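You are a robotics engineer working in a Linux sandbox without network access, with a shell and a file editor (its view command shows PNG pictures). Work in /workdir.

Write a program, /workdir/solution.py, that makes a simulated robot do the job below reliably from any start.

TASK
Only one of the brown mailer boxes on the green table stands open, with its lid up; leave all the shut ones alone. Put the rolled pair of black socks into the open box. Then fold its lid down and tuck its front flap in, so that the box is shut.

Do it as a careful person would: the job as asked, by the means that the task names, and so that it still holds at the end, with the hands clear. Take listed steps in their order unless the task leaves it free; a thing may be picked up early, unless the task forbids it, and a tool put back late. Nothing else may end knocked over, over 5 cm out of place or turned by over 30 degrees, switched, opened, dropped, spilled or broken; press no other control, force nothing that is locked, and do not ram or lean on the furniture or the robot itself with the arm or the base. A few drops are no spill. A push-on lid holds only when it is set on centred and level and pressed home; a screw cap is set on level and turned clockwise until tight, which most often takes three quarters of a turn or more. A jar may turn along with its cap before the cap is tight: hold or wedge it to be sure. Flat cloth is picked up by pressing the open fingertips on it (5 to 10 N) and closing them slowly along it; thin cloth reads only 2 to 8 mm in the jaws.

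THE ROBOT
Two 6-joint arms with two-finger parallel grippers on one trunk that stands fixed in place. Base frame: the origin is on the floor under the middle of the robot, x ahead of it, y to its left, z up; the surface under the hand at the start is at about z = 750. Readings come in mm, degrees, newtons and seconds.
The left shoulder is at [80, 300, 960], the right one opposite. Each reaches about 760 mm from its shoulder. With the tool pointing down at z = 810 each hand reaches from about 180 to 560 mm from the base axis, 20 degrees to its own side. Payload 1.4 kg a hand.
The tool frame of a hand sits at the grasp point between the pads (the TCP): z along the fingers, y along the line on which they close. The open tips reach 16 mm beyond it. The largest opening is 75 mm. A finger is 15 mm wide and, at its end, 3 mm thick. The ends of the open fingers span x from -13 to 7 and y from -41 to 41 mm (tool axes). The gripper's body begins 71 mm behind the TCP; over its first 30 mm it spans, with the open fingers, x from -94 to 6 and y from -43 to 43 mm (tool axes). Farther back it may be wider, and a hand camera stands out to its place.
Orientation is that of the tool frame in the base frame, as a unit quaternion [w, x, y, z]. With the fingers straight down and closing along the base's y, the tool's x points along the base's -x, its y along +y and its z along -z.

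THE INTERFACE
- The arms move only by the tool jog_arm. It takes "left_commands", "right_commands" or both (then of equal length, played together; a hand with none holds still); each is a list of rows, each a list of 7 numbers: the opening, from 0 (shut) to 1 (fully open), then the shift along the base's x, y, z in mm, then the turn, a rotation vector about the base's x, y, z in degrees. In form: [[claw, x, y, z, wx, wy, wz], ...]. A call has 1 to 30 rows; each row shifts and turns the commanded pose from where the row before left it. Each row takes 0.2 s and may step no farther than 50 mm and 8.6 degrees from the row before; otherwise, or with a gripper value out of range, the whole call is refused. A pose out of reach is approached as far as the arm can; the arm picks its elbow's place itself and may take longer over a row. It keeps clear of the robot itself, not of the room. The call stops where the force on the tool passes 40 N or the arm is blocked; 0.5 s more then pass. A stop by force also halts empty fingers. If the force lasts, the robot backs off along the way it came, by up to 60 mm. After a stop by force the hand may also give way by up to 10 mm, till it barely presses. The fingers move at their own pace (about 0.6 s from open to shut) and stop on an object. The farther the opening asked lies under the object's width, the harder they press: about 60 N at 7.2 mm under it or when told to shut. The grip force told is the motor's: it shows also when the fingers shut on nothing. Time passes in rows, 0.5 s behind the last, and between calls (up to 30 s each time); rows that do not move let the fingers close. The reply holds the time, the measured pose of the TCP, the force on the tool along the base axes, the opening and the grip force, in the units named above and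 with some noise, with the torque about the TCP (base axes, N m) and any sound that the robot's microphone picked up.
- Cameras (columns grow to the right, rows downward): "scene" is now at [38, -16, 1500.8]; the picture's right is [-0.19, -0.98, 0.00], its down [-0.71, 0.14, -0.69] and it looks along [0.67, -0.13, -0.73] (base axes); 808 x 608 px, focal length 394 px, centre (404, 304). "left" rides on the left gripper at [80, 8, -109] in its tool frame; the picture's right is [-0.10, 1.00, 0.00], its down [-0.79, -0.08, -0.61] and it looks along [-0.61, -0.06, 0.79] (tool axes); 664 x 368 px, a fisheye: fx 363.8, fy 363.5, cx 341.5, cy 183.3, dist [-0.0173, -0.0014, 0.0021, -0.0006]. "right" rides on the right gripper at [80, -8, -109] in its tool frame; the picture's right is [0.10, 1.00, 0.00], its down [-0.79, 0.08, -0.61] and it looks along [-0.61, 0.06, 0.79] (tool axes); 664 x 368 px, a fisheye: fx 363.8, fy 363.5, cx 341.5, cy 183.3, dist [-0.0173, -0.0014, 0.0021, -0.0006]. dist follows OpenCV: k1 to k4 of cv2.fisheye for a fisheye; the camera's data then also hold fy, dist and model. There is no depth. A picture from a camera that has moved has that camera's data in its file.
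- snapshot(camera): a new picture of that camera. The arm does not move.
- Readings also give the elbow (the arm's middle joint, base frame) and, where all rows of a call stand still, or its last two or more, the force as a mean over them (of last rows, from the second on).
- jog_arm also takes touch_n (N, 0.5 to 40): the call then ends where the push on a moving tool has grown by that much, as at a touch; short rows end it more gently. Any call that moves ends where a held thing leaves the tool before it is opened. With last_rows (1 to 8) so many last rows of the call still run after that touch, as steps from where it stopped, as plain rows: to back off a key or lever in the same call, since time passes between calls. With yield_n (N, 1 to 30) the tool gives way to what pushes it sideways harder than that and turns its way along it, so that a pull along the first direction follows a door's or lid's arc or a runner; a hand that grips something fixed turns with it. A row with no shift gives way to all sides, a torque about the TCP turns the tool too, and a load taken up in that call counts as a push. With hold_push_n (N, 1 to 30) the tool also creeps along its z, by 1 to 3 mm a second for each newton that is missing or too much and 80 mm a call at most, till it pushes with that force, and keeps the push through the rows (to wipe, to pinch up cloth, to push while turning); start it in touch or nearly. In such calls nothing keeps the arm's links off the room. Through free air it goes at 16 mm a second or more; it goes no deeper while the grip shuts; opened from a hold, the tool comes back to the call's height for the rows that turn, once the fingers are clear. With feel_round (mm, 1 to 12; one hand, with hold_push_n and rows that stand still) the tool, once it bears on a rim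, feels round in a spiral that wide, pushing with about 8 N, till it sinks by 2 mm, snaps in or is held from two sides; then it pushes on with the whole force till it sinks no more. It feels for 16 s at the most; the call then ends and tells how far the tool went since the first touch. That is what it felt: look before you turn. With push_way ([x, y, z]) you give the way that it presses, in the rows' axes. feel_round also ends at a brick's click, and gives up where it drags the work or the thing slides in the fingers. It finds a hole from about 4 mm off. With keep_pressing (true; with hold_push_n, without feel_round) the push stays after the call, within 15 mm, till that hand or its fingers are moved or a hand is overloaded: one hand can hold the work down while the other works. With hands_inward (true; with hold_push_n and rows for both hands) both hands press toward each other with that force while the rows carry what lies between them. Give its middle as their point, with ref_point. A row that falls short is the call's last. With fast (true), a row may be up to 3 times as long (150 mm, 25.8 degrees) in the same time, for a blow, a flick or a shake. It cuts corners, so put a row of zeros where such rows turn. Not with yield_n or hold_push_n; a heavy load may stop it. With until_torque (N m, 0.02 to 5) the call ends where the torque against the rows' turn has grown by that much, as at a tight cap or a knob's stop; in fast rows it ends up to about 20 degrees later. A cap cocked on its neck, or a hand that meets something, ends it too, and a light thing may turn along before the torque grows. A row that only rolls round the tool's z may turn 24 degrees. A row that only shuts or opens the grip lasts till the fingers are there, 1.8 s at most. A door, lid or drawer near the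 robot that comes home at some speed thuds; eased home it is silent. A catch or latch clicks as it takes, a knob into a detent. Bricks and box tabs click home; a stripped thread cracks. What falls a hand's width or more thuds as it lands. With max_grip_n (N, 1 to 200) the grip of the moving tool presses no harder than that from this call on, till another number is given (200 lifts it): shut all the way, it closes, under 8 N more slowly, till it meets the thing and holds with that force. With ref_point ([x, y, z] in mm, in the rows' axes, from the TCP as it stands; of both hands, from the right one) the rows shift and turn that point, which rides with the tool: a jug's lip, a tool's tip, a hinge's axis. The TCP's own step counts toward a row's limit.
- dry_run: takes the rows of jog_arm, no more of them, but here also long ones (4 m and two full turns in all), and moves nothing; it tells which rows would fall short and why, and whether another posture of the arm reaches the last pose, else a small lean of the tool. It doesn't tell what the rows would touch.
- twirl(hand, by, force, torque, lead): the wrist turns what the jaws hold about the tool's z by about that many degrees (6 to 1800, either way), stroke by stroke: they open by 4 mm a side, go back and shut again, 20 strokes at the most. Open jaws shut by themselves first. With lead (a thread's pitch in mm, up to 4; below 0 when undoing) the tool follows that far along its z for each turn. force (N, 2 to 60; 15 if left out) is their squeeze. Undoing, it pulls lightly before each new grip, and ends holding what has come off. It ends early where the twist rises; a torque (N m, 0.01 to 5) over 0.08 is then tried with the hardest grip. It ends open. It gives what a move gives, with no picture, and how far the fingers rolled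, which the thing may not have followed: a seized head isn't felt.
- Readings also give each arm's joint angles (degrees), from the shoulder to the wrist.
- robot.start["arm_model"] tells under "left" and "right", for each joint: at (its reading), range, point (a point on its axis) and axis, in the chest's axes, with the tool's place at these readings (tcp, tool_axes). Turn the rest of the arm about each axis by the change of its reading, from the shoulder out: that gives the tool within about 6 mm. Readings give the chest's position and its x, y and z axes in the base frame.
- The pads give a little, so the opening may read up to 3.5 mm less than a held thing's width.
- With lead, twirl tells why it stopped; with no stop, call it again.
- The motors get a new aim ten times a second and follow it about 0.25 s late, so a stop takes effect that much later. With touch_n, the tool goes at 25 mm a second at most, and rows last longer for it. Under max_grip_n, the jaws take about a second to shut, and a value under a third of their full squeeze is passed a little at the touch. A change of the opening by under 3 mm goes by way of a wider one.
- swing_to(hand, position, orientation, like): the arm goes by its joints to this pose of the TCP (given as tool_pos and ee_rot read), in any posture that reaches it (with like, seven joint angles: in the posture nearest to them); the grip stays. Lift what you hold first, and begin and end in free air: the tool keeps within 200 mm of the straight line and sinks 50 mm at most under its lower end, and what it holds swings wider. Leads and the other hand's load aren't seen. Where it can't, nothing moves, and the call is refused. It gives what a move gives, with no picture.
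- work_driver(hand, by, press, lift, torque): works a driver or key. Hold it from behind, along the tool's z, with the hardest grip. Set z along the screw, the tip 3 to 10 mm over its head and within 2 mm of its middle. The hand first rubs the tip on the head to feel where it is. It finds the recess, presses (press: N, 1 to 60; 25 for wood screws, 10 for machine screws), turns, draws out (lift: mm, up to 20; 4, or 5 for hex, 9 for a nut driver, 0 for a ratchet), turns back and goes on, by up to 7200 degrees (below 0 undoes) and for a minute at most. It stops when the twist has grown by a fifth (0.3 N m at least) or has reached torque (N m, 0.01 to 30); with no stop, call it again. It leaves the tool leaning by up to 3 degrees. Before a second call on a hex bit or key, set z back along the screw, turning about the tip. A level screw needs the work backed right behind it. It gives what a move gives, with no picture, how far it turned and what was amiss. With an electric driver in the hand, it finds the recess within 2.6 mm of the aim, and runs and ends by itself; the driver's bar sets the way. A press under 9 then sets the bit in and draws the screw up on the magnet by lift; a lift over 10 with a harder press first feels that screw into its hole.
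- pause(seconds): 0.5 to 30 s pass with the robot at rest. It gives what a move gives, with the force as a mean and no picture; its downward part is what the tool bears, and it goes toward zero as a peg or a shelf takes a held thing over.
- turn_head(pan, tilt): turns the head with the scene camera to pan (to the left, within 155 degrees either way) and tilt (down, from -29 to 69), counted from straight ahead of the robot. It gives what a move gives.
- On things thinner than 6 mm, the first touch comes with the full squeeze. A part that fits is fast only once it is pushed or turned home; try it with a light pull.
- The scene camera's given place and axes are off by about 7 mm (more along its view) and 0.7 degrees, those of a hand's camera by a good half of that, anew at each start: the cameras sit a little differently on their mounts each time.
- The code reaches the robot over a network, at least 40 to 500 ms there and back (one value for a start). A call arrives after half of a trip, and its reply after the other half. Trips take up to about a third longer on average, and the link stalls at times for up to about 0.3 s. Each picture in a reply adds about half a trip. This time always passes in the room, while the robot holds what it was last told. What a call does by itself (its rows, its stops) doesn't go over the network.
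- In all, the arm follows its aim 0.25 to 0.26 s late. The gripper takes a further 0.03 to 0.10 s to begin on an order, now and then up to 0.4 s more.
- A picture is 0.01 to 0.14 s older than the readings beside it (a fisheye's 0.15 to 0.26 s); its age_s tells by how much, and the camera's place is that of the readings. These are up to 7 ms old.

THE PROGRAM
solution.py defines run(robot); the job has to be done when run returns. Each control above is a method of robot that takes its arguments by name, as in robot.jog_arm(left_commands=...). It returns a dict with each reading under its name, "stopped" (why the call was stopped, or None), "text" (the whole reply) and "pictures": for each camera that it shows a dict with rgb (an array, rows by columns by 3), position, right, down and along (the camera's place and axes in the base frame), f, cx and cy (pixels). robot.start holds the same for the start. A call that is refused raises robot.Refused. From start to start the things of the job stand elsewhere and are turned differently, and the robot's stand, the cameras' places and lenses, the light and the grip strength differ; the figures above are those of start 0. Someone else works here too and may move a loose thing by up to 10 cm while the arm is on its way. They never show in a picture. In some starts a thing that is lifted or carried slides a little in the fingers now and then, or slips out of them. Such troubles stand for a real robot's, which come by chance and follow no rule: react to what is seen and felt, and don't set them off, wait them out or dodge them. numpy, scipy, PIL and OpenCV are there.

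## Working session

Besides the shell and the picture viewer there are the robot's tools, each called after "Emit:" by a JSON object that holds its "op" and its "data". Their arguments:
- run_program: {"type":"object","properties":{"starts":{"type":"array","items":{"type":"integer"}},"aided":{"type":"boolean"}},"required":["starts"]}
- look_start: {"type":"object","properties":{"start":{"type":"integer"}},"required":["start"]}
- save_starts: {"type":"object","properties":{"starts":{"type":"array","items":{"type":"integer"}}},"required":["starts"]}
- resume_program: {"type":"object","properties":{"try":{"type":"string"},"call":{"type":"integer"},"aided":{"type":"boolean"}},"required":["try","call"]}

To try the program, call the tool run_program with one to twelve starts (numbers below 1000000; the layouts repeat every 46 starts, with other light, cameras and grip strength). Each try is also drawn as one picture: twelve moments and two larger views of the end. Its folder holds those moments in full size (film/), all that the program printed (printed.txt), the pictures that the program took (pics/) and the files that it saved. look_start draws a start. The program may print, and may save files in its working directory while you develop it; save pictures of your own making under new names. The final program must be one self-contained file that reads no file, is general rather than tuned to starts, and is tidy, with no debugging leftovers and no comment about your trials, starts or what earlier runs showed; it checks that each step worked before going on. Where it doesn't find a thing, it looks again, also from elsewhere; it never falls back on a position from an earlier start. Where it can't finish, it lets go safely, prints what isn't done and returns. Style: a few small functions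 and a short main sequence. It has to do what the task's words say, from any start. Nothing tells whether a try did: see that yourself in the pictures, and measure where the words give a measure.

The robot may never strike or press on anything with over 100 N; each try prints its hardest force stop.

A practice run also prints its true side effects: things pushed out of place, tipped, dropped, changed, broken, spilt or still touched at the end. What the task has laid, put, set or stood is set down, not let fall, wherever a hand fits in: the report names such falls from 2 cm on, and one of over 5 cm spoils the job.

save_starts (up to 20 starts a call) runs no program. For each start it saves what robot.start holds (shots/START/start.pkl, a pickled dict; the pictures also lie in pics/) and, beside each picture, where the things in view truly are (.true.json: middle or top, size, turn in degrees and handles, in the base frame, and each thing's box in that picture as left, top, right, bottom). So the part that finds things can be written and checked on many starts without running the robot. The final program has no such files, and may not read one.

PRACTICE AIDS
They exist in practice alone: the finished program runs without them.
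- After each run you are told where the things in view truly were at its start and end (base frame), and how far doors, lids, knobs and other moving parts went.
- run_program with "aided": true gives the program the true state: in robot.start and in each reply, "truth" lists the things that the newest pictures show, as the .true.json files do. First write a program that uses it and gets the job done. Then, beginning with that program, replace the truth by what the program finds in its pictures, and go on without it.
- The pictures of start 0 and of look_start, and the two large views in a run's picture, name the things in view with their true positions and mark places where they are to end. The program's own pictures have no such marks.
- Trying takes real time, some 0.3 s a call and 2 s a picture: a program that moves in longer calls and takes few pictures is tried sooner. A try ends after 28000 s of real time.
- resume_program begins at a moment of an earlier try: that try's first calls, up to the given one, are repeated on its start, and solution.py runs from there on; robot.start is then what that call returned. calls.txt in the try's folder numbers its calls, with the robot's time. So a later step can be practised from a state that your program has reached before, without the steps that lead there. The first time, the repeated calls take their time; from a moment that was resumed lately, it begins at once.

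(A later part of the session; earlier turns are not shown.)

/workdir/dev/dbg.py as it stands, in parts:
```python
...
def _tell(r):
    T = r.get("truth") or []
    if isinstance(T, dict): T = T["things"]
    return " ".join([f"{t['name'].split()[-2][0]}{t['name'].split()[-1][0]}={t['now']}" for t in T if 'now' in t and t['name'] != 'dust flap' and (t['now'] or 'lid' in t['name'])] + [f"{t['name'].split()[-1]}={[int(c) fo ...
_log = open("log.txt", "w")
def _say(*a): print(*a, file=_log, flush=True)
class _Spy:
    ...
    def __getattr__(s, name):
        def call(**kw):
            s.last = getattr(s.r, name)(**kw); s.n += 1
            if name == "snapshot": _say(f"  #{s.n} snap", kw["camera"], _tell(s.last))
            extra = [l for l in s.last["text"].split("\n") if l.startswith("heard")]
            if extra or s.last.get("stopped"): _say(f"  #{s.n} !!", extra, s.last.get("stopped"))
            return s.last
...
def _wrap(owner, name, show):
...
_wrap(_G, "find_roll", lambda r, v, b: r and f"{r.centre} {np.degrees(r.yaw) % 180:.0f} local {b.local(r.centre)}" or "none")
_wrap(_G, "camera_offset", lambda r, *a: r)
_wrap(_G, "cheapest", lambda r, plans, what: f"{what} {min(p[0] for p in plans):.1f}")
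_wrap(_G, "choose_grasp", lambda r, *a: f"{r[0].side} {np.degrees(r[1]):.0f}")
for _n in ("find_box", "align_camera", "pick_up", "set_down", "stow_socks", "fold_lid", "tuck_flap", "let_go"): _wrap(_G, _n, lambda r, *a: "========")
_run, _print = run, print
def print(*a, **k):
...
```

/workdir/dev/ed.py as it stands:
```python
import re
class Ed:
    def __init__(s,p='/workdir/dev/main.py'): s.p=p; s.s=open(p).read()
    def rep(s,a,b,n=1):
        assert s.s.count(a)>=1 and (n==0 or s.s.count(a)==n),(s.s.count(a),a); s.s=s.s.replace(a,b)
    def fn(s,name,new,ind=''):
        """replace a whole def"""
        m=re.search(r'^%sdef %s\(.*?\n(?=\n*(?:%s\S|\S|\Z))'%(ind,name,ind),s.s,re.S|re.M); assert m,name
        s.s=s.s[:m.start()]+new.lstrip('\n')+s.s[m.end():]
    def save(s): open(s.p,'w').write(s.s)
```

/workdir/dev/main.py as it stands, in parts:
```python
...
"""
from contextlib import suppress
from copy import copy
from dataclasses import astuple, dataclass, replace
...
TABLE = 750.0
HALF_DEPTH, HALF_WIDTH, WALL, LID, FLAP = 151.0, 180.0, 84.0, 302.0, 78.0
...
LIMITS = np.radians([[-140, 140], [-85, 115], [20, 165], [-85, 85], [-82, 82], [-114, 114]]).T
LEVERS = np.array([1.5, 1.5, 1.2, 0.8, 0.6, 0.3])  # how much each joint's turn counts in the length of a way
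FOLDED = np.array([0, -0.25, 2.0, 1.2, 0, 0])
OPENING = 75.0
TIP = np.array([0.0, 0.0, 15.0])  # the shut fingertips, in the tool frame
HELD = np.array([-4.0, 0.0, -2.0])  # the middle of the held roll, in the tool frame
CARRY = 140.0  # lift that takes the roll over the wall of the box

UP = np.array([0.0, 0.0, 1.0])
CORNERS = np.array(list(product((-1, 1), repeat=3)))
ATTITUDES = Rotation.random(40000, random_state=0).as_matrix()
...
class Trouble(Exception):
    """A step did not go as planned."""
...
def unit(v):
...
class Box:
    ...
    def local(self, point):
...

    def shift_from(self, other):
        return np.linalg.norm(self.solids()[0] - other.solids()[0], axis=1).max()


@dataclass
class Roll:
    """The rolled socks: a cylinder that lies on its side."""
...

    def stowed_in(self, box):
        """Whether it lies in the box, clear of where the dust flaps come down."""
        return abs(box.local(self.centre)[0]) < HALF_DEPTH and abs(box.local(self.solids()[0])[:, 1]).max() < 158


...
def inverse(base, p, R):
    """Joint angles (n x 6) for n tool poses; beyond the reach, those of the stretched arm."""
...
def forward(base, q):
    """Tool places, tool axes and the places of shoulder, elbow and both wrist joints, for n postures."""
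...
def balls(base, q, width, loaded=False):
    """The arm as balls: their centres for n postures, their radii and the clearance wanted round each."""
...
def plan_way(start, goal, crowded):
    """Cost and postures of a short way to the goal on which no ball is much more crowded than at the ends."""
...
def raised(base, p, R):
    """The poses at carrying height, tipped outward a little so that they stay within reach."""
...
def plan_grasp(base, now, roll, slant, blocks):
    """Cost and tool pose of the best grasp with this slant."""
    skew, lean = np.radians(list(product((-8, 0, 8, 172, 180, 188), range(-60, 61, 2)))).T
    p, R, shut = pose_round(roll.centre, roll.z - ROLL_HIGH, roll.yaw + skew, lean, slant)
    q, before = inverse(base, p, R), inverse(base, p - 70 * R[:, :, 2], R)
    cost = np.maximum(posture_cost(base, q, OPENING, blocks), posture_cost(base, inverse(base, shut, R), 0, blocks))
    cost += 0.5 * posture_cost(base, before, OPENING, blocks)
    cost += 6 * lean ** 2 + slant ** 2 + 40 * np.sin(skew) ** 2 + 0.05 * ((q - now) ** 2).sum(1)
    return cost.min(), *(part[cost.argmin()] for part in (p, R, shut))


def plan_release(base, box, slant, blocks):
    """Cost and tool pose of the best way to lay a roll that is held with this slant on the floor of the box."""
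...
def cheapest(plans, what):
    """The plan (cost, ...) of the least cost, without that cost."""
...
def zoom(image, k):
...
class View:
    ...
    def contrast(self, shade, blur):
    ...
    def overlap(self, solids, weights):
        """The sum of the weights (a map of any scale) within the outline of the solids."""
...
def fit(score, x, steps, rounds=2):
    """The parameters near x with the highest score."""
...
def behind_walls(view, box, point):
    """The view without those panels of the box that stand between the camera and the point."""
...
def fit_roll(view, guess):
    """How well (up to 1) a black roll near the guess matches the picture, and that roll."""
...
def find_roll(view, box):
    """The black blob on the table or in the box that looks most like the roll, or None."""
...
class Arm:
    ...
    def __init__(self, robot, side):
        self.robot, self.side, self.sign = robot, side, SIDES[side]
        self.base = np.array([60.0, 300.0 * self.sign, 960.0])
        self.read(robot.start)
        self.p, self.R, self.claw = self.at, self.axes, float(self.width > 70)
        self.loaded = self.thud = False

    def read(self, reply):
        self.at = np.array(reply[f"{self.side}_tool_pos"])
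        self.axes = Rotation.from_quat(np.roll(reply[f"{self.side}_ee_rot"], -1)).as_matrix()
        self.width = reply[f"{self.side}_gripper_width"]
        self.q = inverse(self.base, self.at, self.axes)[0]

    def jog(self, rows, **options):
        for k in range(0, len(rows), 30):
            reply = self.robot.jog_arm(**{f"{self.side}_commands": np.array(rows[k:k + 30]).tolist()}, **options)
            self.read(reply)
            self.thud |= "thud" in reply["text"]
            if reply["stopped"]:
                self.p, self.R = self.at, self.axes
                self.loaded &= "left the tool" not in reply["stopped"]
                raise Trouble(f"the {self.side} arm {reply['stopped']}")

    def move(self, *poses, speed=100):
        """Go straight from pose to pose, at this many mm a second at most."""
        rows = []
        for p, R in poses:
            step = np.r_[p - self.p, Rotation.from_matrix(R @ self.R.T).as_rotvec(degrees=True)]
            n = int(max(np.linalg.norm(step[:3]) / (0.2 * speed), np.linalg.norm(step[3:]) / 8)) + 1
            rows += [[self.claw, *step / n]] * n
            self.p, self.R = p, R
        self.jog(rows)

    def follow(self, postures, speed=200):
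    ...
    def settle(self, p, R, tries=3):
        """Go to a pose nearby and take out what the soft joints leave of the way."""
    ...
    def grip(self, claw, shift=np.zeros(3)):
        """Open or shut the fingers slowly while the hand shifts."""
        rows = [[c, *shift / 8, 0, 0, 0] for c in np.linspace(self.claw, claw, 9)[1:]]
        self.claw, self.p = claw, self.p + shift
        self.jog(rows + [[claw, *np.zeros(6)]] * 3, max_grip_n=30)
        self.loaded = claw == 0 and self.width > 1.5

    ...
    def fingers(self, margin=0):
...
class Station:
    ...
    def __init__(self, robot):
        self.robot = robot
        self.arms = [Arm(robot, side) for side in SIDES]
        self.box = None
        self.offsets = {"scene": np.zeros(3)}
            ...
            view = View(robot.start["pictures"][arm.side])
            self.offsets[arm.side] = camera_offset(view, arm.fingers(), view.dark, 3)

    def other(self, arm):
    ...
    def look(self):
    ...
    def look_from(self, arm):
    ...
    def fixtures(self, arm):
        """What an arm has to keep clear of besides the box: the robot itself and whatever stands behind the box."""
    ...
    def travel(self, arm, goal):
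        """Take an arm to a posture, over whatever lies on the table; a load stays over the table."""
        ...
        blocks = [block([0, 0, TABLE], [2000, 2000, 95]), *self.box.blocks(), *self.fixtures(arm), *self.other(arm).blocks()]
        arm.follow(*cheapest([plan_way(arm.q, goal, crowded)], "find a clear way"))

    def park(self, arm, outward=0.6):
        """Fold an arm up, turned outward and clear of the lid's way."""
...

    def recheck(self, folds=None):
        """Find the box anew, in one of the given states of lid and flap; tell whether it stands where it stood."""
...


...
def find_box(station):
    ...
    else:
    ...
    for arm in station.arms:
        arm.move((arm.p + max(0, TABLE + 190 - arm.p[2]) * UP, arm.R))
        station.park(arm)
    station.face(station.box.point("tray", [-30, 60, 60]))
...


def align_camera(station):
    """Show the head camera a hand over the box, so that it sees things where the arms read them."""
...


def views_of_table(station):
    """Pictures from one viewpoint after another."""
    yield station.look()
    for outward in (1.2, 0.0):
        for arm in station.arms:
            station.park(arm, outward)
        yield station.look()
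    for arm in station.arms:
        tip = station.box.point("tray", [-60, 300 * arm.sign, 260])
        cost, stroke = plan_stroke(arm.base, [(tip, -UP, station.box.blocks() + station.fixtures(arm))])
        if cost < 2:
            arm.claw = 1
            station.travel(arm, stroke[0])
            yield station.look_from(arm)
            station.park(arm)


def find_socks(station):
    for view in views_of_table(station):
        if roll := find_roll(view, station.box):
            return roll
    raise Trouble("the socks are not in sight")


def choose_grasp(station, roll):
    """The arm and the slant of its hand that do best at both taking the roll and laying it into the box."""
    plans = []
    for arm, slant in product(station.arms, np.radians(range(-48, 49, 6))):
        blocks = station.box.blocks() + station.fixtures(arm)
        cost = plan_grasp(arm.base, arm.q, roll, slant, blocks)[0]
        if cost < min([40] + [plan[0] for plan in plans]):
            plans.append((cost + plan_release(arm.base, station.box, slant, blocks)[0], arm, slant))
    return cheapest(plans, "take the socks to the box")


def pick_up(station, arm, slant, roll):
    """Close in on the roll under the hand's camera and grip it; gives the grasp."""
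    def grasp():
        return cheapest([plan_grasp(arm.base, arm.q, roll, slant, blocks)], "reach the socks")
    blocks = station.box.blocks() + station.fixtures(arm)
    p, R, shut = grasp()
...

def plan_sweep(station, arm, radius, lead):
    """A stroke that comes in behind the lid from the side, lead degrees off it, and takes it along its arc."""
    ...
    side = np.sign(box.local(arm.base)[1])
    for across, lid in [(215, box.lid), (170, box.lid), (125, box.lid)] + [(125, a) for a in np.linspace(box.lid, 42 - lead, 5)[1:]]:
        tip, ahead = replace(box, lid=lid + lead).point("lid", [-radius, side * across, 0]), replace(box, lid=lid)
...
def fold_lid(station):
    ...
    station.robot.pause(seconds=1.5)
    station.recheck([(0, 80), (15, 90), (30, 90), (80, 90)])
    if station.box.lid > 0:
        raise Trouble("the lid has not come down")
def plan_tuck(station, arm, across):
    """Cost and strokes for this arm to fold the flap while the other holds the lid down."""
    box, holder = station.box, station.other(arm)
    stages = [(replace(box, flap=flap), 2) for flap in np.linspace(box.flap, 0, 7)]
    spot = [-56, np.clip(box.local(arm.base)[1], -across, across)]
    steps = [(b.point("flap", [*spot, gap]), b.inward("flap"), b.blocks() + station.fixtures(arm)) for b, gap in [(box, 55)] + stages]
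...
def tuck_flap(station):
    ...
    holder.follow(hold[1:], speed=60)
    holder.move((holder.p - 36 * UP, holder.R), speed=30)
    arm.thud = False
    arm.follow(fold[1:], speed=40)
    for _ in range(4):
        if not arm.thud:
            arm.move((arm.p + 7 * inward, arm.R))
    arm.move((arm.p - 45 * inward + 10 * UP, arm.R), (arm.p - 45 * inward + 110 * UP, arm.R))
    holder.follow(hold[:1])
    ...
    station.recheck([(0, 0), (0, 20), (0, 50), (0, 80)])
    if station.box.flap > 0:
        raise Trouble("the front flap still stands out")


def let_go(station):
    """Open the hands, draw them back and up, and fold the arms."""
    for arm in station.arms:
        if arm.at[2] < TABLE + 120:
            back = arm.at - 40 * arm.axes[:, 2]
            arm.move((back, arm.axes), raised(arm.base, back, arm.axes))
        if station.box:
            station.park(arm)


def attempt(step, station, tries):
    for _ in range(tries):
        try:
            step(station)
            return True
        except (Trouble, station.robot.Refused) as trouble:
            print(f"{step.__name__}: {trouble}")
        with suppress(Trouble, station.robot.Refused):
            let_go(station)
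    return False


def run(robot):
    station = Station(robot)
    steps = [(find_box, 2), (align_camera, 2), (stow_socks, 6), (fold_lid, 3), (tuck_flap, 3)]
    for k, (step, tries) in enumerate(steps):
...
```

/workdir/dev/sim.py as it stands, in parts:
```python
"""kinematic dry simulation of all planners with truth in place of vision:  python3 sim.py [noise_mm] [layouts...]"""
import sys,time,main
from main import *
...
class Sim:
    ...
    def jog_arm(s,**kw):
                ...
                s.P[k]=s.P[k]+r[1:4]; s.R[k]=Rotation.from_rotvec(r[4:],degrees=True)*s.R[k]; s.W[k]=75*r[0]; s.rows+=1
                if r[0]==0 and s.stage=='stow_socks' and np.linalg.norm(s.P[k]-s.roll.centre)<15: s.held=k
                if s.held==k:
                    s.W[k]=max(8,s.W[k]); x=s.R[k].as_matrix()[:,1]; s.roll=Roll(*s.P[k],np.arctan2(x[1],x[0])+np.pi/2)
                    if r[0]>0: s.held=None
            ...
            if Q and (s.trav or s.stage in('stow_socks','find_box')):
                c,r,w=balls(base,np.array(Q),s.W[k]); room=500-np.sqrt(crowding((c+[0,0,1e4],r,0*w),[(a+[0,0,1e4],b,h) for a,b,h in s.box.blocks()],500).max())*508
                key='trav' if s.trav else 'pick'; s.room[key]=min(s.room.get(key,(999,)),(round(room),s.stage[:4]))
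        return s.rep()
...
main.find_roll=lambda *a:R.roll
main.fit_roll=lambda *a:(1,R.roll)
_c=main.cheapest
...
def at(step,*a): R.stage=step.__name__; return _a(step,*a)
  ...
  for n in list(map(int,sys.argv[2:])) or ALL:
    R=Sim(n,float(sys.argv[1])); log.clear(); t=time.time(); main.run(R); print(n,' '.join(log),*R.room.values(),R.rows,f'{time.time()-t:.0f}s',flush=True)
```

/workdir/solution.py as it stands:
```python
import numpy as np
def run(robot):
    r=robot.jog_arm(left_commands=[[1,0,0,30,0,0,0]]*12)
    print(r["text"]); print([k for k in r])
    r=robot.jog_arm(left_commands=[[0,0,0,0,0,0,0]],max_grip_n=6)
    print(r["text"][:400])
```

```bash
cd /workdir/dev; cat > e2.py <<'E'
from ed import *
e=Ed()
e.rep('''CARRY = 140.0  # lift that takes the roll over the wall of the box
''','''CARRY = 140.0  # lift that takes the roll over the wall of the box
DROOP = 8.0  # the soft arms hang lower than they read
SQUEEZE = 8.0  # newtons, light enough not to sink the fingers into the socks
''')
e.rep('''FOLDED = np.array([0, -0.25, 2.0, 1.2, 0, 0])
''','''FOLDED, ASIDE = np.array([[0, -0.25, 2.0, 1.2, 0, 0], [1.8, 0.3, 1.5, 1.2, 0, 0]])
''')
e.rep('''    def stowed_in(self, box):''','''    def shift_from(self, other):
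        return np.hypot(self.x - other.x, self.y - other.y)

    def stowed_in(self, box):''')
e.rep('0.05 * ((q - now) ** 2).sum(1)','0.05 * (q[:, 5] - now[5]) ** 4')
e.fn('camera_offset','''
def camera_offset(view, fingers):
    """The shift along a hand camera's axes that makes the fingers show where the arm reads them."""
    x = np.zeros(3)
    for blur, step in (12, 6), (4, 2):
        weights = zoom(view.contrast(view.dark, blur), 2)
        x = fit(lambda x: view.overlap([f - view.axes @ x for f in fingers], weights), x, step)
    return x * (np.linalg.norm(x) < 25)
''')
e.rep('''        self.base = np.array([60.0, 300.0 * self.sign, 960.0])''','''        self.base = np.array([60.0, 300.0 * self.sign, 960.0 - DROOP])''')
e.rep('''        self.loaded = self.thud = False
''','''        self.loaded = self.thud = False
        self.grasp = None
''')
e.rep('''np.array(reply[f"{self.side}_tool_pos"])''','''reply[f"{self.side}_tool_pos"] - DROOP * UP''')
e.rep('''            if reply["stopped"]:
                self.p, self.R = self.at, self.axes
                self.loaded &= "left the tool" not in reply["stopped"]
                raise Trouble(f"the {self.side} arm {reply['stopped']}")
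''','''            if reply["stopped"] or "out of reach" in reply["text"]:
                self.p, self.R = self.at, self.axes
                self.loaded &= "left the tool" not in reply["text"]
                raise Trouble(f"the {self.side} arm {reply['stopped'] or 'fell short'}")
''')
e.rep('''        """Go straight from pose to pose, at this many mm a second at most."""
        rows = []
        for p, R in poses:
''','''        """Go straight from pose to pose as far as the joints allow, at this many mm a second at most."""
        rows, postures = [], inverse(self.base, *map(np.array, zip(*poses))).clip(*LIMITS)
        for p, R, _ in zip(*forward(self.base, postures)):
''')
e.rep('max_grip_n=30)\n        self.loaded = claw == 0 and self.width > 1.5','max_grip_n=SQUEEZE)\n        self.loaded = claw == 0 and self.width > 4')
e.rep('camera_offset(view, arm.fingers(), view.dark, 3)','camera_offset(view, arm.fingers())')
e.rep('''        arm.follow(*cheapest([plan_way(arm.q, goal, crowded)], "find a clear way"))
''','''        if arm.p[2] < TABLE + 130:
            arm.move((np.r_[arm.p[:2], TABLE + 180], arm.R))
        arm.follow(*cheapest([plan_way(arm.q, goal, crowded)], "find a clear way"))

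    def hover(self, arm, p, R):
        self.travel(arm, inverse(arm.base, *raised(arm.base, p, R))[0].clip(*LIMITS))
''')
e.rep('''    def recheck(self, folds=None):''','''    def align(self, view, roll, seen):
        """Shift the head camera, and the box with it, so that it shows the roll where a hand has seen it from close by."""
        if not view.fisheye:
            shift = (seen.centre - roll.centre) * [0.8, 0.8, 0]
            self.offsets["scene"] = self.offsets["scene"] + shift @ view.axes
            self.box = replace(self.box, x=self.box.x + shift[0], y=self.box.y + shift[1])

    def recheck(self, folds=None):''')
e.rep('''        arm.move((arm.p + max(0, TABLE + 190 - arm.p[2]) * UP, arm.R))
''','')
a=e.s.index('def align_camera'); b=e.s.index('def plan_sweep')
e.s=e.s[:a]+'''def views_of_table(station):
    """Pictures from one viewpoint after another."""
    yield station.look()
    station.travel(station.arms[0], ASIDE)
    yield station.look()
    for outward in (1.0, 0.0, 0.6):
        for arm in station.arms:
            station.park(arm, outward)
        yield station.look()
        yield from map(station.look_from, station.arms)


def find_socks(station):
    """A view that shows the socks, and the roll in it."""
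    for view in views_of_table(station):
        if roll := find_roll(view, station.box):
            return view, roll
    raise Trouble("the socks are not in sight")


def look_closely(station, arm, roll, doubt):
    """The roll as the hand's camera sees it, or None if it does not lie within this many mm of where it should."""
    match, seen = fit_roll(behind_walls(station.look_from(arm), station.box, roll.centre), roll)
    if match > 0.6 and np.linalg.norm(seen.centre - roll.centre) < doubt and abs(np.sin(seen.yaw - roll.yaw)) < 0.5:
        return seen
    return None


def choose_grasp(station, roll):
    """The arm and the slant of its hand that do best at both taking the roll and laying it into the box."""
    plans = []
    for arm, slant in product(station.arms, np.radians(range(-48, 49, 6))):
        blocks = station.box.blocks() + station.fixtures(arm)
        cost = plan_grasp(arm.base, arm.q, roll, slant, blocks)[0]
        if cost < min([40] + [plan[0] for plan in plans]):
            plans.append((cost + plan_release(arm.base, station.box, slant, blocks)[0], arm, slant))
    return cheapest(plans, "take the socks to the box")


def grasp_of(station, arm, slant, roll):
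    return cheapest([plan_grasp(arm.base, arm.q, roll, slant, station.box.blocks() + station.fixtures(arm))], "reach the socks")


def close_in(station):
    """Bring an open hand over the socks, anew if head and hand disagree on their place; gives arm, slant and roll."""
    view, roll = find_socks(station)
    for _ in range(4):
        arm, slant = choose_grasp(station, roll)
        p, R, _ = grasp_of(station, arm, slant, roll)
        arm.claw = 1
        station.hover(arm, p - 30 * R[:, 2], R)
        arm.move((p + R @ [15, 0, -100], R))
        seen = look_closely(station, arm, roll, 70)
        if seen and seen.shift_from(roll) < 22:
            station.align(view, roll, seen)
            return arm, slant, seen
        station.park(arm)
        before, (view, roll) = roll, find_socks(station)
        if seen and roll.shift_from(before) < 8:
            station.align(view, roll, seen)
            roll = seen
    raise Trouble("the socks do not show under the hand")


def pick_up(station, arm, slant, roll):
    """Check the roll's place from just above it, grip it and lift it."""
    p, R, _ = grasp_of(station, arm, slant, roll)
    arm.settle(p - 45 * R[:, 2], R, tries=1)
    if not (roll := look_closely(station, arm, roll, 25)):
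        raise Trouble("the socks do not lie where they were seen")
    p, R, shut = arm.grasp = grasp_of(station, arm, slant, roll)
    arm.settle(p - 35 * R[:, 2], R)
    arm.settle(p, R, tries=2)
    arm.grip(0, shut - p)
    if not arm.loaded:
        arm.grip(1, p - shut)
        raise Trouble("the fingers missed the socks")
    arm.move(raised(arm.base, p, R))


def set_down(station, arm, p, R, shut):
    """Lower the roll, let go of it and feel that the hand is empty; gives the roll as the hand then sees it."""
    for _ in range(3):
        arm.move((shut + 25 * UP, R))
        arm.move((shut - 3 * UP, R), speed=40)
        arm.move((arm.p + max(0, arm.at[2] - arm.p[2]) * UP, R))
        arm.grip(1, (p[2] - shut[2]) * UP)
        arm.move((shut + 80 * unit(UP - R[:, 2]), R), speed=60)
        seen = look_closely(station, arm, Roll(*shut, np.arctan2(-R[0, 1], R[1, 1])), 45)
        arm.grip(0)
        if not arm.loaded:
            return seen
    raise Trouble("the socks cling to the fingers")


def lay_in(station, arm, slant):
    """Carry the roll over the box and set it down on its floor."""
    for _ in range(3):
        blocks = station.box.blocks() + station.fixtures(arm)
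        p, R, shut = cheapest([plan_release(arm.base, station.box, slant, blocks)], "reach into the box")
        station.hover(arm, p, R)
        if station.recheck():
            return set_down(station, arm, p, R, shut)
    raise Trouble("the box does not stand still")


def stow_socks(station):
    arm, slant, roll = close_in(station)
    pick_up(station, arm, slant, roll)
    seen = lay_in(station, arm, slant)
    station.park(arm)
    station.recheck()
    view, roll = find_socks(station)
    if not roll.stowed_in(station.box):
        raise Trouble("the socks do not lie well inside the box")
    if seen and seen.shift_from(roll) < 45:
        station.align(view, roll, seen)


'''+e.s[b:]
e.rep('np.linspace(box.lid, 42 - lead, 5)','np.linspace(box.lid, box.lid / 2 - lead, 5)')
e.rep('''    station.recheck([(0, 80), (15, 90), (30, 90), (80, 90)])
    if station.box.lid > 0:''','''    station.recheck([(0, 80), (15, 90), (30, 90), (75, 90)])
    if station.box.lid > 10:''')
e.rep('''    box, holder = station.box, station.other(arm)
''','''    box, holder = replace(station.box, lid=0), station.other(arm)
''')
e.rep('spot = [-56,','spot = [-52,')
e.rep('''    holder.move((holder.p - 36 * UP, holder.R), speed=30)
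    arm.thud = False
    arm.follow(fold[1:], speed=40)
    for _ in range(4):
        if not arm.thud:
            arm.move((arm.p + 7 * inward, arm.R))
''','''    holder.move((holder.p - 44 * UP, holder.R), speed=30)
    arm.thud = False
    arm.follow(fold[1:-2], speed=40)
    for _ in np.arange(station.box.local(arm.p + arm.R @ TIP)[0], 28 - HALF_DEPTH, 7):
        if not arm.thud:
            arm.move((arm.p + 7 * inward, arm.R))
''')
e.rep('''    if station.box.flap > 0:
''','''    if station.box.flap > 12 or station.box.lid > 8:
''')
e.fn('let_go','''
def let_go(station):
    """Put back what a hand still holds, draw the hands back and fold the arms."""
    for arm in station.arms:
        if arm.loaded:
            station.hover(arm, *arm.grasp[:2])
            set_down(station, arm, *arm.grasp)
        if arm.at[2] < TABLE + 110:
            arm.move((arm.at - 40 * arm.axes[:, 2], arm.axes))
    if station.box:
        for arm in station.arms:
            station.park(arm)
''')
e.fn('attempt','''
def attempt(step, station, tries):
    """Try a step, letting go after each try that fails; tell whether it worked."""
    for k in range(tries + 1):
        try:
            if k > 0:
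                let_go(station)
            if k < tries:
                step(station)
                return True
        except (Trouble, station.robot.Refused) as trouble:
            print(f"{step.__name__}: {trouble}")
    return False
''')
e.rep('from contextlib import suppress\n','')
e.rep('(align_camera, 2), ','')
e.save()
d=Ed('dbg.py')
d.rep('"align_camera", ','"close_in", ')
d.rep('_wrap(_G, "cheapest"','_wrap(Station, "align", lambda r, s, v, a, b: f"{b.centre - a.centre}")\n_wrap(_G, "cheapest"')
d.rep('if l.startswith("heard")]','if l.startswith("heard") or "out of reach" in l]')
d.rep('''    if isinstance(T, dict): T = T["things"]
''','''    if isinstance(T, dict): T = T["things"]
    T = [t for t in T if 'centre' in t]
    T = [min([t for t in T if t['name'] == n], key=lambda t: np.hypot(*t['centre'][:2])) for n in sorted({t['name'] for t in T})]
''')
d.save()
s=Ed('sim.py')
s.rep("main.fit_roll=lambda *a:(1,R.roll)","main.fit_roll=lambda v,g:(1,g)")
s.rep("<15: s.held=k","<22: s.held=k")
s.rep("Roll(*s.P[k],","Roll(*(s.P[k]-8*UP),")
s.rep("c,r,w=balls(base,","c,r,w=balls(base-8*UP,")
s.save()
E
python3 e2.py; nproc; export OMP_NUM_THREADS=1; python3 sim.py 0 0 12 15 8 27
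```

```text
2
0 ta_box 0.7 L re_socks 0.7 re_box 0.0 re_lid 0.3 R sw_down 1.8 re_flap 1.9 L (33, 'find') (32, 'stow') 313 7s
12 ta_box 0.1 L re_socks 0.1 re_box 0.0 re_lid 0.3 R sw_down 2.9 re_flap 28.2 L (52, 'stow') (41, 'stow') 355 9s
15 ta_box 7.6 L re_socks 3.6 re_box 5.2 re_lid 0.4 R sw_down 3.3 re_lid 0.4 R sw_down 2.8 re_flap 1.5 L (31, 'find') (-27, 'stow') 410 8s
8 ta_box 6.9 L re_socks 2.9 re_box 4.4 re_lid 0.3 R sw_down 2.4 re_flap 1.5 L (23, 'find') (8, 'stow') 329 6s
27 ta_box 5.5 L re_socks 5.4 re_box 0.0 re_lid 0.2 R sw_down 1.9 re_flap 1.9 L (21, 'find') (21, 'stow') 345 7s
```

```bash
cd /workdir/dev; export OMP_NUM_THREADS=1; python3 - <<'E'
from ed import *
s=Ed('sim.py')
s.rep("(round(room),s.stage[:4])","(round(room),[f'{f.name}:{f.lineno}' for f in traceback.extract_stack() if f.name in ('close_in','pick_up','set_down','lay_in','stow_socks','find_box','fold_lid','tuck_flap')][-1])")
s.rep("import sys,time,main","import sys,time,main,traceback")
s.rep("*R.room.values()","*[v for v in R.room.values() if v[0]<20]")
s.save()
E
python3 sim.py 0 15 15 9; grep -n "" main.py | sed -n '690,720p'
```

```text
15 ta_box 7.5 L re_socks 3.7 re_box 4.5 re_lid 0.4 R sw_down 3.1 re_lid 0.4 R sw_down 2.8 re_flap 1.5 L (-20, 'set_down:701') 408 7s
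15 ta_box 7.7 L re_socks 4.1 re_box 3.8 re_lid 0.4 R sw_down 3.1 re_lid 0.4 R sw_down 2.8 re_flap 1.5 L (-20, 'set_down:701') 408 7s
9 ta_box 2.6 L re_socks 2.6 re_box 0.0 re_lid 0.2 R sw_down 1.8 re_flap 1.9 L (9, 'set_down:704') 307 6s
690:    arm.grip(0, shut - p)
691:    if not arm.loaded:
692:        arm.grip(1, p - shut)
693:        raise Trouble("the fingers missed the socks")
694:    arm.move(raised(arm.base, p, R))
695:
696:
697:def set_down(station, arm, p, R, shut):
698:    """Lower the roll, let go of it and feel that the hand is empty; gives the roll as the hand then sees it."""
699:    for _ in range(3):
700:        arm.move((shut + 25 * UP, R))
701:        arm.move((shut - 3 * UP, R), speed=40)
702:        arm.move((arm.p + max(0, arm.at[2] - arm.p[2]) * UP, R))
703:        arm.grip(1, (p[2] - shut[2]) * UP)
704:        arm.move((shut + 80 * unit(UP - R[:, 2]), R), speed=60)
705:        seen = look_closely(station, arm, Roll(*shut, np.arctan2(-R[0, 1], R[1, 1])), 45)
706:        arm.grip(0)
707:        if not arm.loaded:
708:            return seen
709:    raise Trouble("the socks cling to the fingers")
710:
711:
712:def lay_in(station, arm, slant):
713:    """Carry the roll over the box and set it down on its floor."""
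714:    for _ in range(3):
715:        blocks = station.box.blocks() + station.fixtures(arm)
716:        p, R, shut = cheapest([plan_release(arm.base, station.box, slant, blocks)], "reach into the box")
717:        station.hover(arm, p, R)
718:        if station.recheck():
719:            return set_down(station, arm, p, R, shut)
720:    raise Trouble("the box does not stand still")
```

```bash
cd /workdir/dev; cat main.py dbg.py > ../solution.py
```

```text
(no output)
```

Emit:
{"op": "run_program", "data": {"starts": [12,24], "aided": true}}

```text
start 12: the program ran to its end; ended at 192 s after 91 calls; force stops 0; side effects: none; picture: runs/015_start12/film.png
truly, at the start (base frame, mm): rolled socks middle [266.0, 616.0, 780.0], turned 162.0 degrees; mailer box top [383.0, 260.0, 753.0], turned -90.0 degrees; mailer box lid middle [508.0, 260.0, 979.0], turned to 79.9 degrees (shut 0.0, open 112.0); front flap middle [471.0, 260.0, 1166.0], turned to 90.0 degrees (shut 0.0, open 90.0); bagged light blue top middle [579.0, -222.0, 798.0], turned -88.0 degrees; bagged grey top middle [579.0, -191.0, 783.0], turned -91.0 degrees; bagged rainbow top middle [635.0, -262.0, 815.0], turned -93.0 degrees; bagged black top middle [607.0, -184.0, 764.0], turned -92.0 degrees; dust flap middle [475.0, 427.0, 971.0], turned to 0.0 degrees (shut 0.0, open 60.0); dust flap middle [475.0, 93.0, 971.0], turned to 0.0 degrees (shut 0.0, open 60.0); mailer box middle [384.0, 260.0, 792.0], turned -90.0 degrees; bagged navy top middle [617.0, 677.0, 782.0], turned -88.0 degrees; dress on a hanger middle [466.0, -728.0, 803.0], turned 89.0 degrees
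truly, at the end (base frame, mm): rolled socks middle [352.0, 287.0, 780.0]; mailer box top [403.0, 275.0, 753.0], turned -90.0 degrees; mailer box lid middle [404.0, 275.0, 832.0], turned to -0.0 degrees (shut 0.0, open 112.0); front flap middle [256.0, 274.0, 793.0], turned to 0.0 degrees (shut 0.0, open 90.0); dust flap middle [406.0, 442.0, 798.0], turned to 1.0 degrees (shut 0.0, open 60.0); mailer box middle [404.0, 275.0, 792.0], turned -90.0 degrees; dust flap middle [408.0, 107.0, 798.0], turned to 1.0 degrees (shut 0.0, open 60.0); dress on a hanger middle [466.0, -728.0, 803.0], turned 89.0 degrees; bagged light blue top middle [579.0, -222.0, 798.0], turned -88.0 degrees
truly, parts that move: mailer box lid turns from 0 (shut) to 112 (open) degrees: 79.9 at the start, -0 to 79.9 on the way, -0 at the end; front flap turns from 0 (shut) to 90 (open) degrees: 90 at the start, -0 to 109.5 on the way, 0 at the end; dust flap turns from 0 (shut) to 60 (open) degrees: 0 at the start, 0 to 0.2 on the way, 0.2 at the end; dust flap turns from 0 (shut) to 60 (open) degrees: 0 at the start, 0 to 0.2 on the way, 0.2 at the end; dust flap turns from 0 (shut) to 60 (open) degrees: 0 at the start, 0 to 0.2 on the way, 0.2 at the end; dust flap turns from 0 (shut) to 60 (open) degrees: 0.3 at the start, 0.3 to 1 on the way, 1 at the end; dust flap turns from 0 (shut) to 60 (open) degrees: 0.3 at the start, 0.3 to 1 on the way, 1 at the end; dust flap turns from 0 (shut) to 60 (open) degrees: 1 at the start, 1 to 1 on the way, 1 at the end
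tuck_flap: the front flap still stands out
The socks are in the box and the box is shut.

start 24: the program ran to its end; ended at 161 s after 67 calls; force stops 0; side effects: none; picture: runs/015_start24/film.png
truly, at the start (base frame, mm): rolled socks middle [766.0, 220.0, 780.0], turned -91.0 degrees; mailer box top [508.0, 1.0, 753.0], turned -135.0 degrees; mailer box lid middle [596.0, -87.0, 979.0], turned to 79.9 degrees (shut 0.0, open 112.0); front flap middle [570.0, -60.0, 1166.0], turned to 90.0 degrees (shut 0.0, open 90.0); dust flap middle [455.0, -182.0, 971.0], turned to 0.0 degrees (shut 0.0, open 60.0); bagged grey top middle [345.0, -473.0, 783.0], turned -136.0 degrees; bagged light blue top middle [323.0, -495.0, 798.0], turned -133.0 degrees; bagged black top middle [370.0, -488.0, 764.0], turned -137.0 degrees; bagged rainbow top middle [335.0, -563.0, 815.0], turned -138.0 degrees; mailer box middle [508.0, 1.0, 792.0], turned -135.0 degrees; bagged orange sweatshirt middle [534.0, -647.0, 775.0], turned -138.0 degrees; dust flap middle [691.0, 54.0, 971.0], turned to 0.0 degrees (shut 0.0, open 60.0); bagged yellow top middle [510.0, -688.0, 797.0], turned -147.0 degrees
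truly, at the end (base frame, mm): rolled socks middle [528.0, -8.0, 779.0]; mailer box top [509.0, 1.0, 753.0], turned -135.0 degrees; mailer box lid middle [510.0, 0.0, 832.0], turned to -0.0 degrees (shut 0.0, open 112.0); front flap middle [405.0, 105.0, 793.0], turned to 0.1 degrees (shut 0.0, open 90.0); bagged light blue top middle [323.0, -495.0, 798.0], turned -133.0 degrees; bagged grey top middle [345.0, -473.0, 783.0], turned -136.0 degrees; bagged rainbow top middle [335.0, -563.0, 815.0], turned -138.0 degrees; bagged black top middle [370.0, -488.0, 764.0], turned -137.0 degrees; dust flap middle [393.0, -120.0, 798.0], turned to 1.0 degrees (shut 0.0, open 60.0); bagged yellow top middle [510.0, -688.0, 797.0], turned -147.0 degrees; bagged orange sweatshirt middle [534.0, -647.0, 775.0], turned -138.0 degrees
truly, parts that move: mailer box lid turns from 0 (shut) to 112 (open) degrees: 79.9 at the start, -0 to 79.9 on the way, -0 at the end; front flap turns from 0 (shut) to 90 (open) degrees: 90 at the start, -0 to 90 on the way, 0.1 at the end; dust flap turns from 0 (shut) to 60 (open) degrees: 0 at the start, 0 to 0.1 on the way, 0.1 at the end; dust flap turns from 0 (shut) to 60 (open) degrees: 0 at the start, 0 to 0.2 on the way, 0.2 at the end; dust flap turns from 0 (shut) to 60 (open) degrees: 0 at the start, 0 to 1 on the way, 1 at the end; dust flap turns from 0 (shut) to 60 (open) degrees: 0.2 at the start, 0.2 to 0.2 on the way, 0.2 at the end; dust flap turns from 0 (shut) to 60 (open) degrees: 0.3 at the start, 0.3 to 0.4 on the way, 0.4 at the end; dust flap turns from 0 (shut) to 60 (open) degrees: 0.3 at the start, 0.3 to 0.4 on the way, 0.4 at the end
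The socks are in the box and the box is shut.
```

```bash
cd /workdir/dev; ./lg.sh 015_start12 all | cut -c1-160
```

```text
== 015_start12
camera_offset [0 -9 6]
camera_offset [0 -1 1]
fit_box 390 263 -89 lid 80 flap 84 [99 26 100]
#3 l t=4 n=3 at=[185 622 924] err=[0 -2 -5] 0 q=[62 21 90 69 -1 62] F=[0 -1 -1] w=75 bl=79 box=[384 260 792] -90 0 socks=[266 616 780] 162 0
#4 l t=7 n=11 at=[116 503 980] err=[0 1 1] 0 q=[74 -14 114 69 0 0] F=[1 1 2] w=75
#5 r t=8 n=3 at=[396 -297 924] err=[0 0 -5] 0 q=[0 25 84 71 -1 0] F=[3 0 0] w=75
#6 r t=10 n=7 at=[234 -415 980] err=[1 2 1] 0 q=[-34 -14 114 69 0 0] F=[3 -1 1] w=75
fit_box 389 263 -89 lid 80 flap 86 [99 29 99]
find_box ========
find_roll none
#12 l t=18 n=6 at=[-14 630 964] err=[2 -1 1] 0 q=[103 17 86 69 0 0] F=[1 -6 -3] w=75
find_roll [271 628 773] 162 local [-116 365 23]
take the socks to the box 0.1
choose_grasp left 6
reach the socks 0.1
#15 l t=26 n=24 at=[268 626 942] err=[-2 -2 0] 0 q=[49 24 83 67 -6 66] F=[-5 -6 -2] w=75
#16 l t=28 n=4 at=[263 632 879] err=[0 0 5] 0 q=[50 33 84 64 -6 67] F=[0 0 1] w=75
fit_roll 0.84 [258 635 781] 160
align [-13 6 7]
close_in ========
reach the socks 0.0
#19 l t=31 n=6 at=[260 635 825] err=[1 1 6] 0 q=[51 37 91 53 -6 70] F=[0 -1 0] w=75
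fit_roll 0.83 [258 632 777] 160
reach the socks 0.0
#22 l t=33 n=2 at=[257 632 811] err=[1 1 6] 0 q=[51 37 94 50 -6 71] F=[-1 -1 2] w=75
#23 l t=35 n=4 at=[252 632 777] err=[0 0 7] 0 q=[51 41 97 44 -6 71] F=[0 0 2] w=75 socks=[264 610 776]
#24 l t=40 n=11 at=[252 631 773] err=[0 -1 3] 0 q=[51 41 97 44 -6 71] F=[0 0 1] w=33 socks=[267 621 776]
#25 l t=42 n=8 at=[253 632 906] err=[0 -1 -9] 1 q=[51 24 91 60 -7 71] F=[0 0 -1] w=33 socks=[266 624 908]
pick_up ========
reach into the box 0.0
#26 l t=49 n=29 at=[330 267 913] err=[-5 2 -1] 0 q=[7 -5 125 53 7 -87] F=[-3 0 -1] w=26 socks=[329 276 919]
fit_box 378 268 -89 lid 83 flap 90 [99 25 80]
#29 l t=53 n=6 at=[337 265 804] err=[1 0 4] 0 q=[6 14 132 34 6 -89] F=[0 0 1] w=26 socks=[337 274 810]
#30 l t=55 n=4 at=[337 265 775] err=[1 0 3] 0 q=[6 19 134 26 6 -89] F=[0 0 2] w=26 socks=[338 274 781]
#31 l t=55 n=1 at=[336 265 775] err=[1 0 0] 0 q=[6 19 134 27 6 -89] F=[-1 0 0] w=26 socks=[337 274 781]
#32 l t=58 n=11 at=[335 265 775] err=[0 0 0] 0 q=[6 19 134 27 6 -89] F=[0 0 0] w=74 socks=[336 273 780]
#33 l t=60 n=7 at=[334 268 851] err=[-1 0 -3] 0 q=[6 8 126 47 6 -88] F=[0 0 -3] w=74
fit_roll 0.97 [336 273 774] 94
#36 l t=67 n=11 at=[334 269 852] err=[0 0 -2] 0 q=[6 8 126 47 6 -88] F=[1 0 -1] w=0
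set_down ========
#37 l t=69 n=4 at=[334 268 925] err=[-1 0 -4] 0 q=[6 2 115 64 6 -88] F=[0 0 -4] w=0
#38 l t=73 n=16 at=[96 506 978] err=[0 0 0] 0 q=[80 -14 115 68 0 0] F=[1 0 0] w=0
fit_box 378 268 -89 lid 80 flap 109 [98 23 98]
find_roll [335 284 773] 96 local [-43 16 23]
align [1 -11 0]
stow_socks ========
reach behind the lid 0.3
sweep the lid down 2.9
#43 l t=80 n=2 at=[115 500 977] err=[0 0 -1] 0 q=[75 -14 115 69 0 0] F=[0 2 0] w=0
#44 r t=87 n=28 at=[558 30 976] err=[1 -1 3] 0 q=[17 62 50 9 -70 60] F=[-14 -3 0] w=0
fit_box 379 259 -89 lid 80 flap 112 [98 22 99]
 #47 !! ['heard: thud'] None
#47 r t=95 n=24 at=[430 119 920] err=[3 -2 -7] 0 q=[31 59 60 28 -64 64] F=[0 0 -1] w=0 ff=109 bl=0 box=[387 261 792] -89 0 socks=[337 273 780]
fit_box 383 260 -89 lid 5 flap 75 [99 0 92]
fold_lid ========
reach the front flap 28.4
#51 l t=105 n=8 at=[230 417 976] err=[-2 0 -2] 0 q=[35 -14 115 69 0 0] F=[-2 0 -1] w=0
#52 r t=108 n=8 at=[395 183 907] err=[1 0 3] 0 q=[47 59 39 53 -18 52] F=[-8 -9 -2] w=0
#53 l t=114 n=26 at=[177 260 886] err=[3 1 1] 1 q=[-16 -5 133 73 16 70] F=[-1 2 0] w=0
fit_box 383 259 -89 lid 5 flap 75 [99 0 37]
#56 r t=118 n=5 at=[395 184 856] err=[1 1 9] 0 q=[47 64 40 50 -18 51] F=[5 4 1] w=0
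#57 r t=120 n=8 at=[401 194 843] err=[7 11 40] 4 q=[47 64 44 42 -20 51] F=[0 0 7] w=0 box=[389 271 792] -89 0 socks=[340 283 780]
#58 l t=124 n=17 at=[203 258 800] err=[-5 1 0] 1 q=[-29 -4 152 36 2 60] F=[1 0 0] w=0 ff=41 box=[392 271 792] -90 0 socks=[342 284 780]
#59 l t=125 n=1 at=[206 259 800] err=[-9 2 0] 1 q=[-28 -3 151 36 2 61] F=[-1 0 1] w=0 ff=39
#60 l t=126 n=1 at=[212 259 800] err=[-9 2 0] 1 q=[-28 -2 150 36 1 62] F=[-3 0 0] w=0 ff=33
#61 l t=127 n=1 at=[218 260 800] err=[-11 3 0] 2 q=[-26 -1 149 36 1 63] F=[-4 0 0] w=0 ff=27 box=[393 271 792] -90 0
#62 l t=127 n=1 at=[222 261 799] err=[-14 3 -1] 2 q=[-26 1 148 36 1 64] F=[-6 0 0] w=0 ff=23
#63 l t=128 n=1 at=[225 262 800] err=[-18 5 0] 3 q=[-25 2 146 37 1 65] F=[-5 0 1] w=0 box=[395 273 792] -90 0 socks=[344 285 780]
#64 l t=129 n=1 at=[226 263 800] err=[-23 5 0] 4 q=[-24 3 145 39 1 65] F=[-7 0 2] w=0 box=[397 273 792] -90 0 socks=[346 285 780]
#65 l t=130 n=1 at=[231 265 801] err=[-26 7 0] 5 q=[-23 5 144 39 1 66] F=[-6 0 2] w=0 box=[402 275 792] -90 0 socks=[350 287 780]
#66 l t=131 n=1 at=[234 266 801] err=[-29 8 1] 6 q=[-23 6 142 40 1 67] F=[-8 1 3] w=0 box=[405 276 792] -90 0 socks=[352 287 780]
#67 l t=133 n=9 at=[217 257 907] err=[-1 0 -3] 0 q=[-27 -16 133 66 1 62] F=[0 0 -2] w=0 socks=[353 287 780]
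#68 r t=134 n=3 at=[394 179 895] err=[0 -2 -8] 0 q=[47 59 41 52 -19 52] F=[-6 -6 -2] w=0 box=[404 275 792] -90 0 socks=[352 287 780]
#69 l t=140 n=23 at=[232 419 978] err=[0 1 0] 0 q=[34 -14 115 69 0 0] F=[3 0 1] w=0
#70 r t=146 n=29 at=[237 -418 979] err=[4 0 1] 0 q=[-34 -13 114 69 0 0] F=[4 -1 1] w=0
fit_box 398 275 -89 lid -1 flap 24 [99 0 100]
PRINT tuck_flap: the front flap still stands out
let_go ========
reach the front flap 32.2
#73 l t=154 n=7 at=[407 299 909] err=[0 -2 2] 0 q=[-1 24 89 64 -4 -10] F=[-7 0 -1] w=0
#75 r t=164 n=41 at=[184 160 826] err=[2 1 6] 0 q=[65 53 65 53 -31 -9] F=[-3 -4 1] w=0
fit_box 399 274 -89 lid -2 flap 25 [93 0 33]
#78 l t=168 n=6 at=[410 301 853] err=[2 0 4] 1 q=[0 30 94 55 -4 -10] F=[0 0 2] w=0
#79 l t=171 n=8 at=[411 302 838] err=[3 0 33] 1 q=[0 31 96 52 -4 -10] F=[0 0 17] w=0
#80 r t=175 n=19 at=[228 156 786] err=[-5 0 -6] 2 q=[74 40 99 9 9 -14] F=[0 4 0] w=0 ff=17
#81 r t=176 n=1 at=[229 156 786] err=[-10 0 -6] 2 q=[74 40 99 9 9 -14] F=[-3 -1 0] w=0
#82 r t=177 n=1 at=[236 155 787] err=[-11 -2 -5] 2 q=[73 40 99 9 8 -15] F=[-3 -4 1] w=0 ff=10
#83 r t=177 n=1 at=[241 155 789] err=[-13 -1 -4] 2 q=[72 40 98 9 7 -15] F=[-4 -5 0] w=0 ff=6
#84 r t=178 n=1 at=[245 155 788] err=[-16 -2 -4] 3 q=[71 40 97 10 6 -16] F=[-6 -6 0] w=0 ff=2
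 #85 !! ['heard: thud'] None
#85 r t=179 n=1 at=[248 155 788] err=[-20 -2 -4] 3 q=[71 40 97 11 6 -17] F=[-6 -5 1] w=0
#86 r t=181 n=8 at=[224 154 893] err=[1 -2 -9] 1 q=[75 29 90 29 11 -13] F=[0 0 -2] w=0
#87 l t=182 n=3 at=[406 302 904] err=[-1 0 -2] 0 q=[0 24 90 63 -4 -10] F=[0 0 -1] w=0
#88 r t=188 n=26 at=[236 -418 978] err=[3 0 0] 0 q=[-34 -14 114 68 1 0] F=[3 0 0] w=0
#89 l t=190 n=7 at=[234 421 979] err=[2 3 0] 0 q=[34 -14 114 68 -1 0] F=[4 1 2] w=0
fit_box 397 275 -89 lid -1 flap 0 [99 0 100]
tuck_flap ========
PRINT The socks are in the box and the box is shut.
```

```bash
cd /workdir/dev; ./lg.sh 015_start24 all | cut -c1-160 | grep -v -e 'q=\[-\?3[345] -1[345]' -e '====' -e '^reach' 
```

```text
== 015_start24
camera_offset [5 -4 0]
camera_offset [0 -4 5]
fit_box 516 1 -134 lid 80 flap 86 [99 27 100]
#3 l t=5 n=3 at=[397 303 924] err=[0 0 -5] 0 q=[0 25 84 71 0 0] F=[0 0 -2] w=75 bl=79 box=[508 1 792] -135 0 socks=[766 220 780] -91 0
#5 r t=9 n=3 at=[397 -299 923] err=[-2 0 -6] 0 q=[0 25 85 70 0 0] F=[-1 0 -1] w=75
fit_box 518 3 -134 lid 80 flap 86 [99 30 100]
find_roll [781 229 773] 91 local [29 346 23]
take the socks to the box 5.4
choose_grasp left -24
#13 l t=28 n=32 at=[729 247 953] err=[-2 3 2] 0 q=[-3 47 71 2 20 86] F=[-13 0 0] w=75
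#14 l t=31 n=7 at=[687 283 857] err=[2 -1 10] 0 q=[1 47 86 -7 23 89] F=[-2 0 1] w=75
fit_roll 0.88 [766 222 786] 89
align [-14 -7 13]
#17 l t=35 n=6 at=[713 248 832] err=[0 1 7] 0 q=[-2 58 68 7 23 89] F=[-9 0 1] w=75
fit_roll 0.88 [764 218 788] 89
#20 l t=39 n=2 at=[721 236 830] err=[0 1 7] 0 q=[-4 60 64 8 22 88] F=[-6 0 0] w=75
#21 l t=40 n=4 at=[744 221 808] err=[0 0 6] 1 q=[-5 69 51 11 21 87] F=[-10 1 1] w=75
#22 l t=44 n=11 at=[773 219 794] err=[5 0 15] 2 q=[-5 84 25 22 21 88] F=[-7 0 1] w=24 socks=[797 219 776]
#23 l t=47 n=9 at=[742 223 936] err=[-1 1 -11] 1 q=[-5 56 52 18 21 87] F=[10 0 0] w=1 socks=[769 217 910]
#24 l t=53 n=24 at=[510 -11 915] err=[-3 2 1] 0 q=[-37 48 51 53 -15 -35] F=[0 0 0] w=1 socks=[527 -7 880]
fit_box 505 -2 -134 lid 80 flap 85 [98 38 68]
#27 l t=58 n=6 at=[515 -14 809] err=[2 -1 10] 0 q=[-37 62 48 50 -15 -35] F=[3 -2 1] w=0 socks=[540 -10 782]
#28 l t=60 n=4 at=[522 -15 792] err=[8 -1 22] 2 q=[-36 63 50 45 -16 -35] F=[0 -1 5] w=0 socks=[545 -10 775]
#29 l t=61 n=2 at=[515 -9 794] err=[2 3 1] 1 q=[-36 63 50 48 -16 -35] F=[-6 6 1] w=0 socks=[542 -7 776]
#30 l t=67 n=11 at=[515 -12 795] err=[1 1 2] 0 q=[-36 63 50 48 -15 -35] F=[2 -1 0] w=74 ff=89 socks=[541 -6 779]
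#31 l t=69 n=6 at=[495 -10 839] err=[0 3 -11] 1 q=[-38 57 49 55 -15 -36] F=[3 -2 -1] w=74 socks=[528 -8 779]
fit_roll 0.95 [529 -14 777] 42
#34 l t=77 n=11 at=[495 -12 843] err=[0 1 -8] 0 q=[-38 58 49 56 -15 -36] F=[1 -2 -1] w=0
#35 l t=79 n=3 at=[481 -1 901] err=[0 0 1] 0 q=[-38 63 24 80 -15 -36] F=[-1 1 0] w=0
fit_box 506 -2 -134 lid 80 flap 85 [97 30 100]
find_roll [531 -11 773] 45 local [24 11 23]
sweep the lid down 1.7
#41 r t=99 n=24 at=[463 -278 1032] err=[-1 -2 0] 0 q=[-9 22 68 78 -43 -69] F=[-7 2 -3] w=0
fit_box 506 -2 -134 lid 80 flap 86 [97 30 100]
 #44 !! ['heard: thud'] None
#44 r t=108 n=23 at=[425 -110 968] err=[1 -3 5] 0 q=[12 31 74 71 -51 -53] F=[-3 -2 1] w=0 ff=79 bl=0
fit_box 505 -1 -134 lid 0 flap 81 [100 1 96]
#48 r t=120 n=10 at=[460 -61 908] err=[0 -2 2] 0 q=[36 40 66 69 1 -89] F=[-6 -5 -1] w=0
#49 l t=123 n=11 at=[347 157 892] err=[0 1 3] 0 q=[-8 -7 143 8 25 -50] F=[1 2 2] w=0
fit_box 503 0 -134 lid 0 flap 80 [100 1 68]
#52 r t=128 n=6 at=[461 -59 851] err=[0 -1 2] 0 q=[37 47 67 65 2 -89] F=[-1 -3 0] w=0
#53 r t=131 n=8 at=[464 -58 842] err=[2 0 37] 1 q=[38 47 69 62 4 -88] F=[1 4 15] w=0
#54 l t=135 n=18 at=[368 130 797] err=[-2 0 0] 0 q=[-16 17 151 -31 15 -58] F=[-3 3 2] w=0 ff=35 box=[509 1 792] -135 0
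#55 l t=136 n=1 at=[371 127 795] err=[-4 2 -2] 0 q=[-16 18 150 -31 15 -59] F=[-4 3 1] w=0 ff=29
#56 l t=138 n=1 at=[374 124 793] err=[-6 4 -4] 1 q=[-17 19 149 -29 14 -59] F=[-4 3 1] w=0 ff=24
#57 l t=139 n=1 at=[377 121 791] err=[-8 5 -6] 1 q=[-17 20 148 -29 13 -59] F=[-3 3 0] w=0 ff=18
#58 l t=140 n=1 at=[381 117 789] err=[-9 6 -7] 2 q=[-18 21 146 -28 13 -60] F=[-5 3 1] w=0 ff=12
#59 l t=141 n=1 at=[385 112 788] err=[-9 6 -8] 2 q=[-19 22 145 -28 12 -60] F=[-4 4 1] w=0 ff=4
 #60 !! ['heard: thud'] None
#60 l t=142 n=1 at=[387 108 787] err=[-12 7 -9] 3 q=[-19 22 143 -26 12 -61] F=[-7 5 2] w=0 box=[509 0 792] -135 0
#61 l t=145 n=9 at=[366 132 901] err=[-2 0 -5] 0 q=[-16 -7 142 2 15 -58] F=[0 -1 -3] w=0
#62 r t=146 n=3 at=[459 -57 900] err=[-1 1 -6] 0 q=[37 41 66 68 1 -89] F=[-4 -1 -2] w=0 ff=0
fit_box 506 -1 -134 lid -4 flap 4 [99 1 100]
PRINT The socks are in the box and the box is shut.
```

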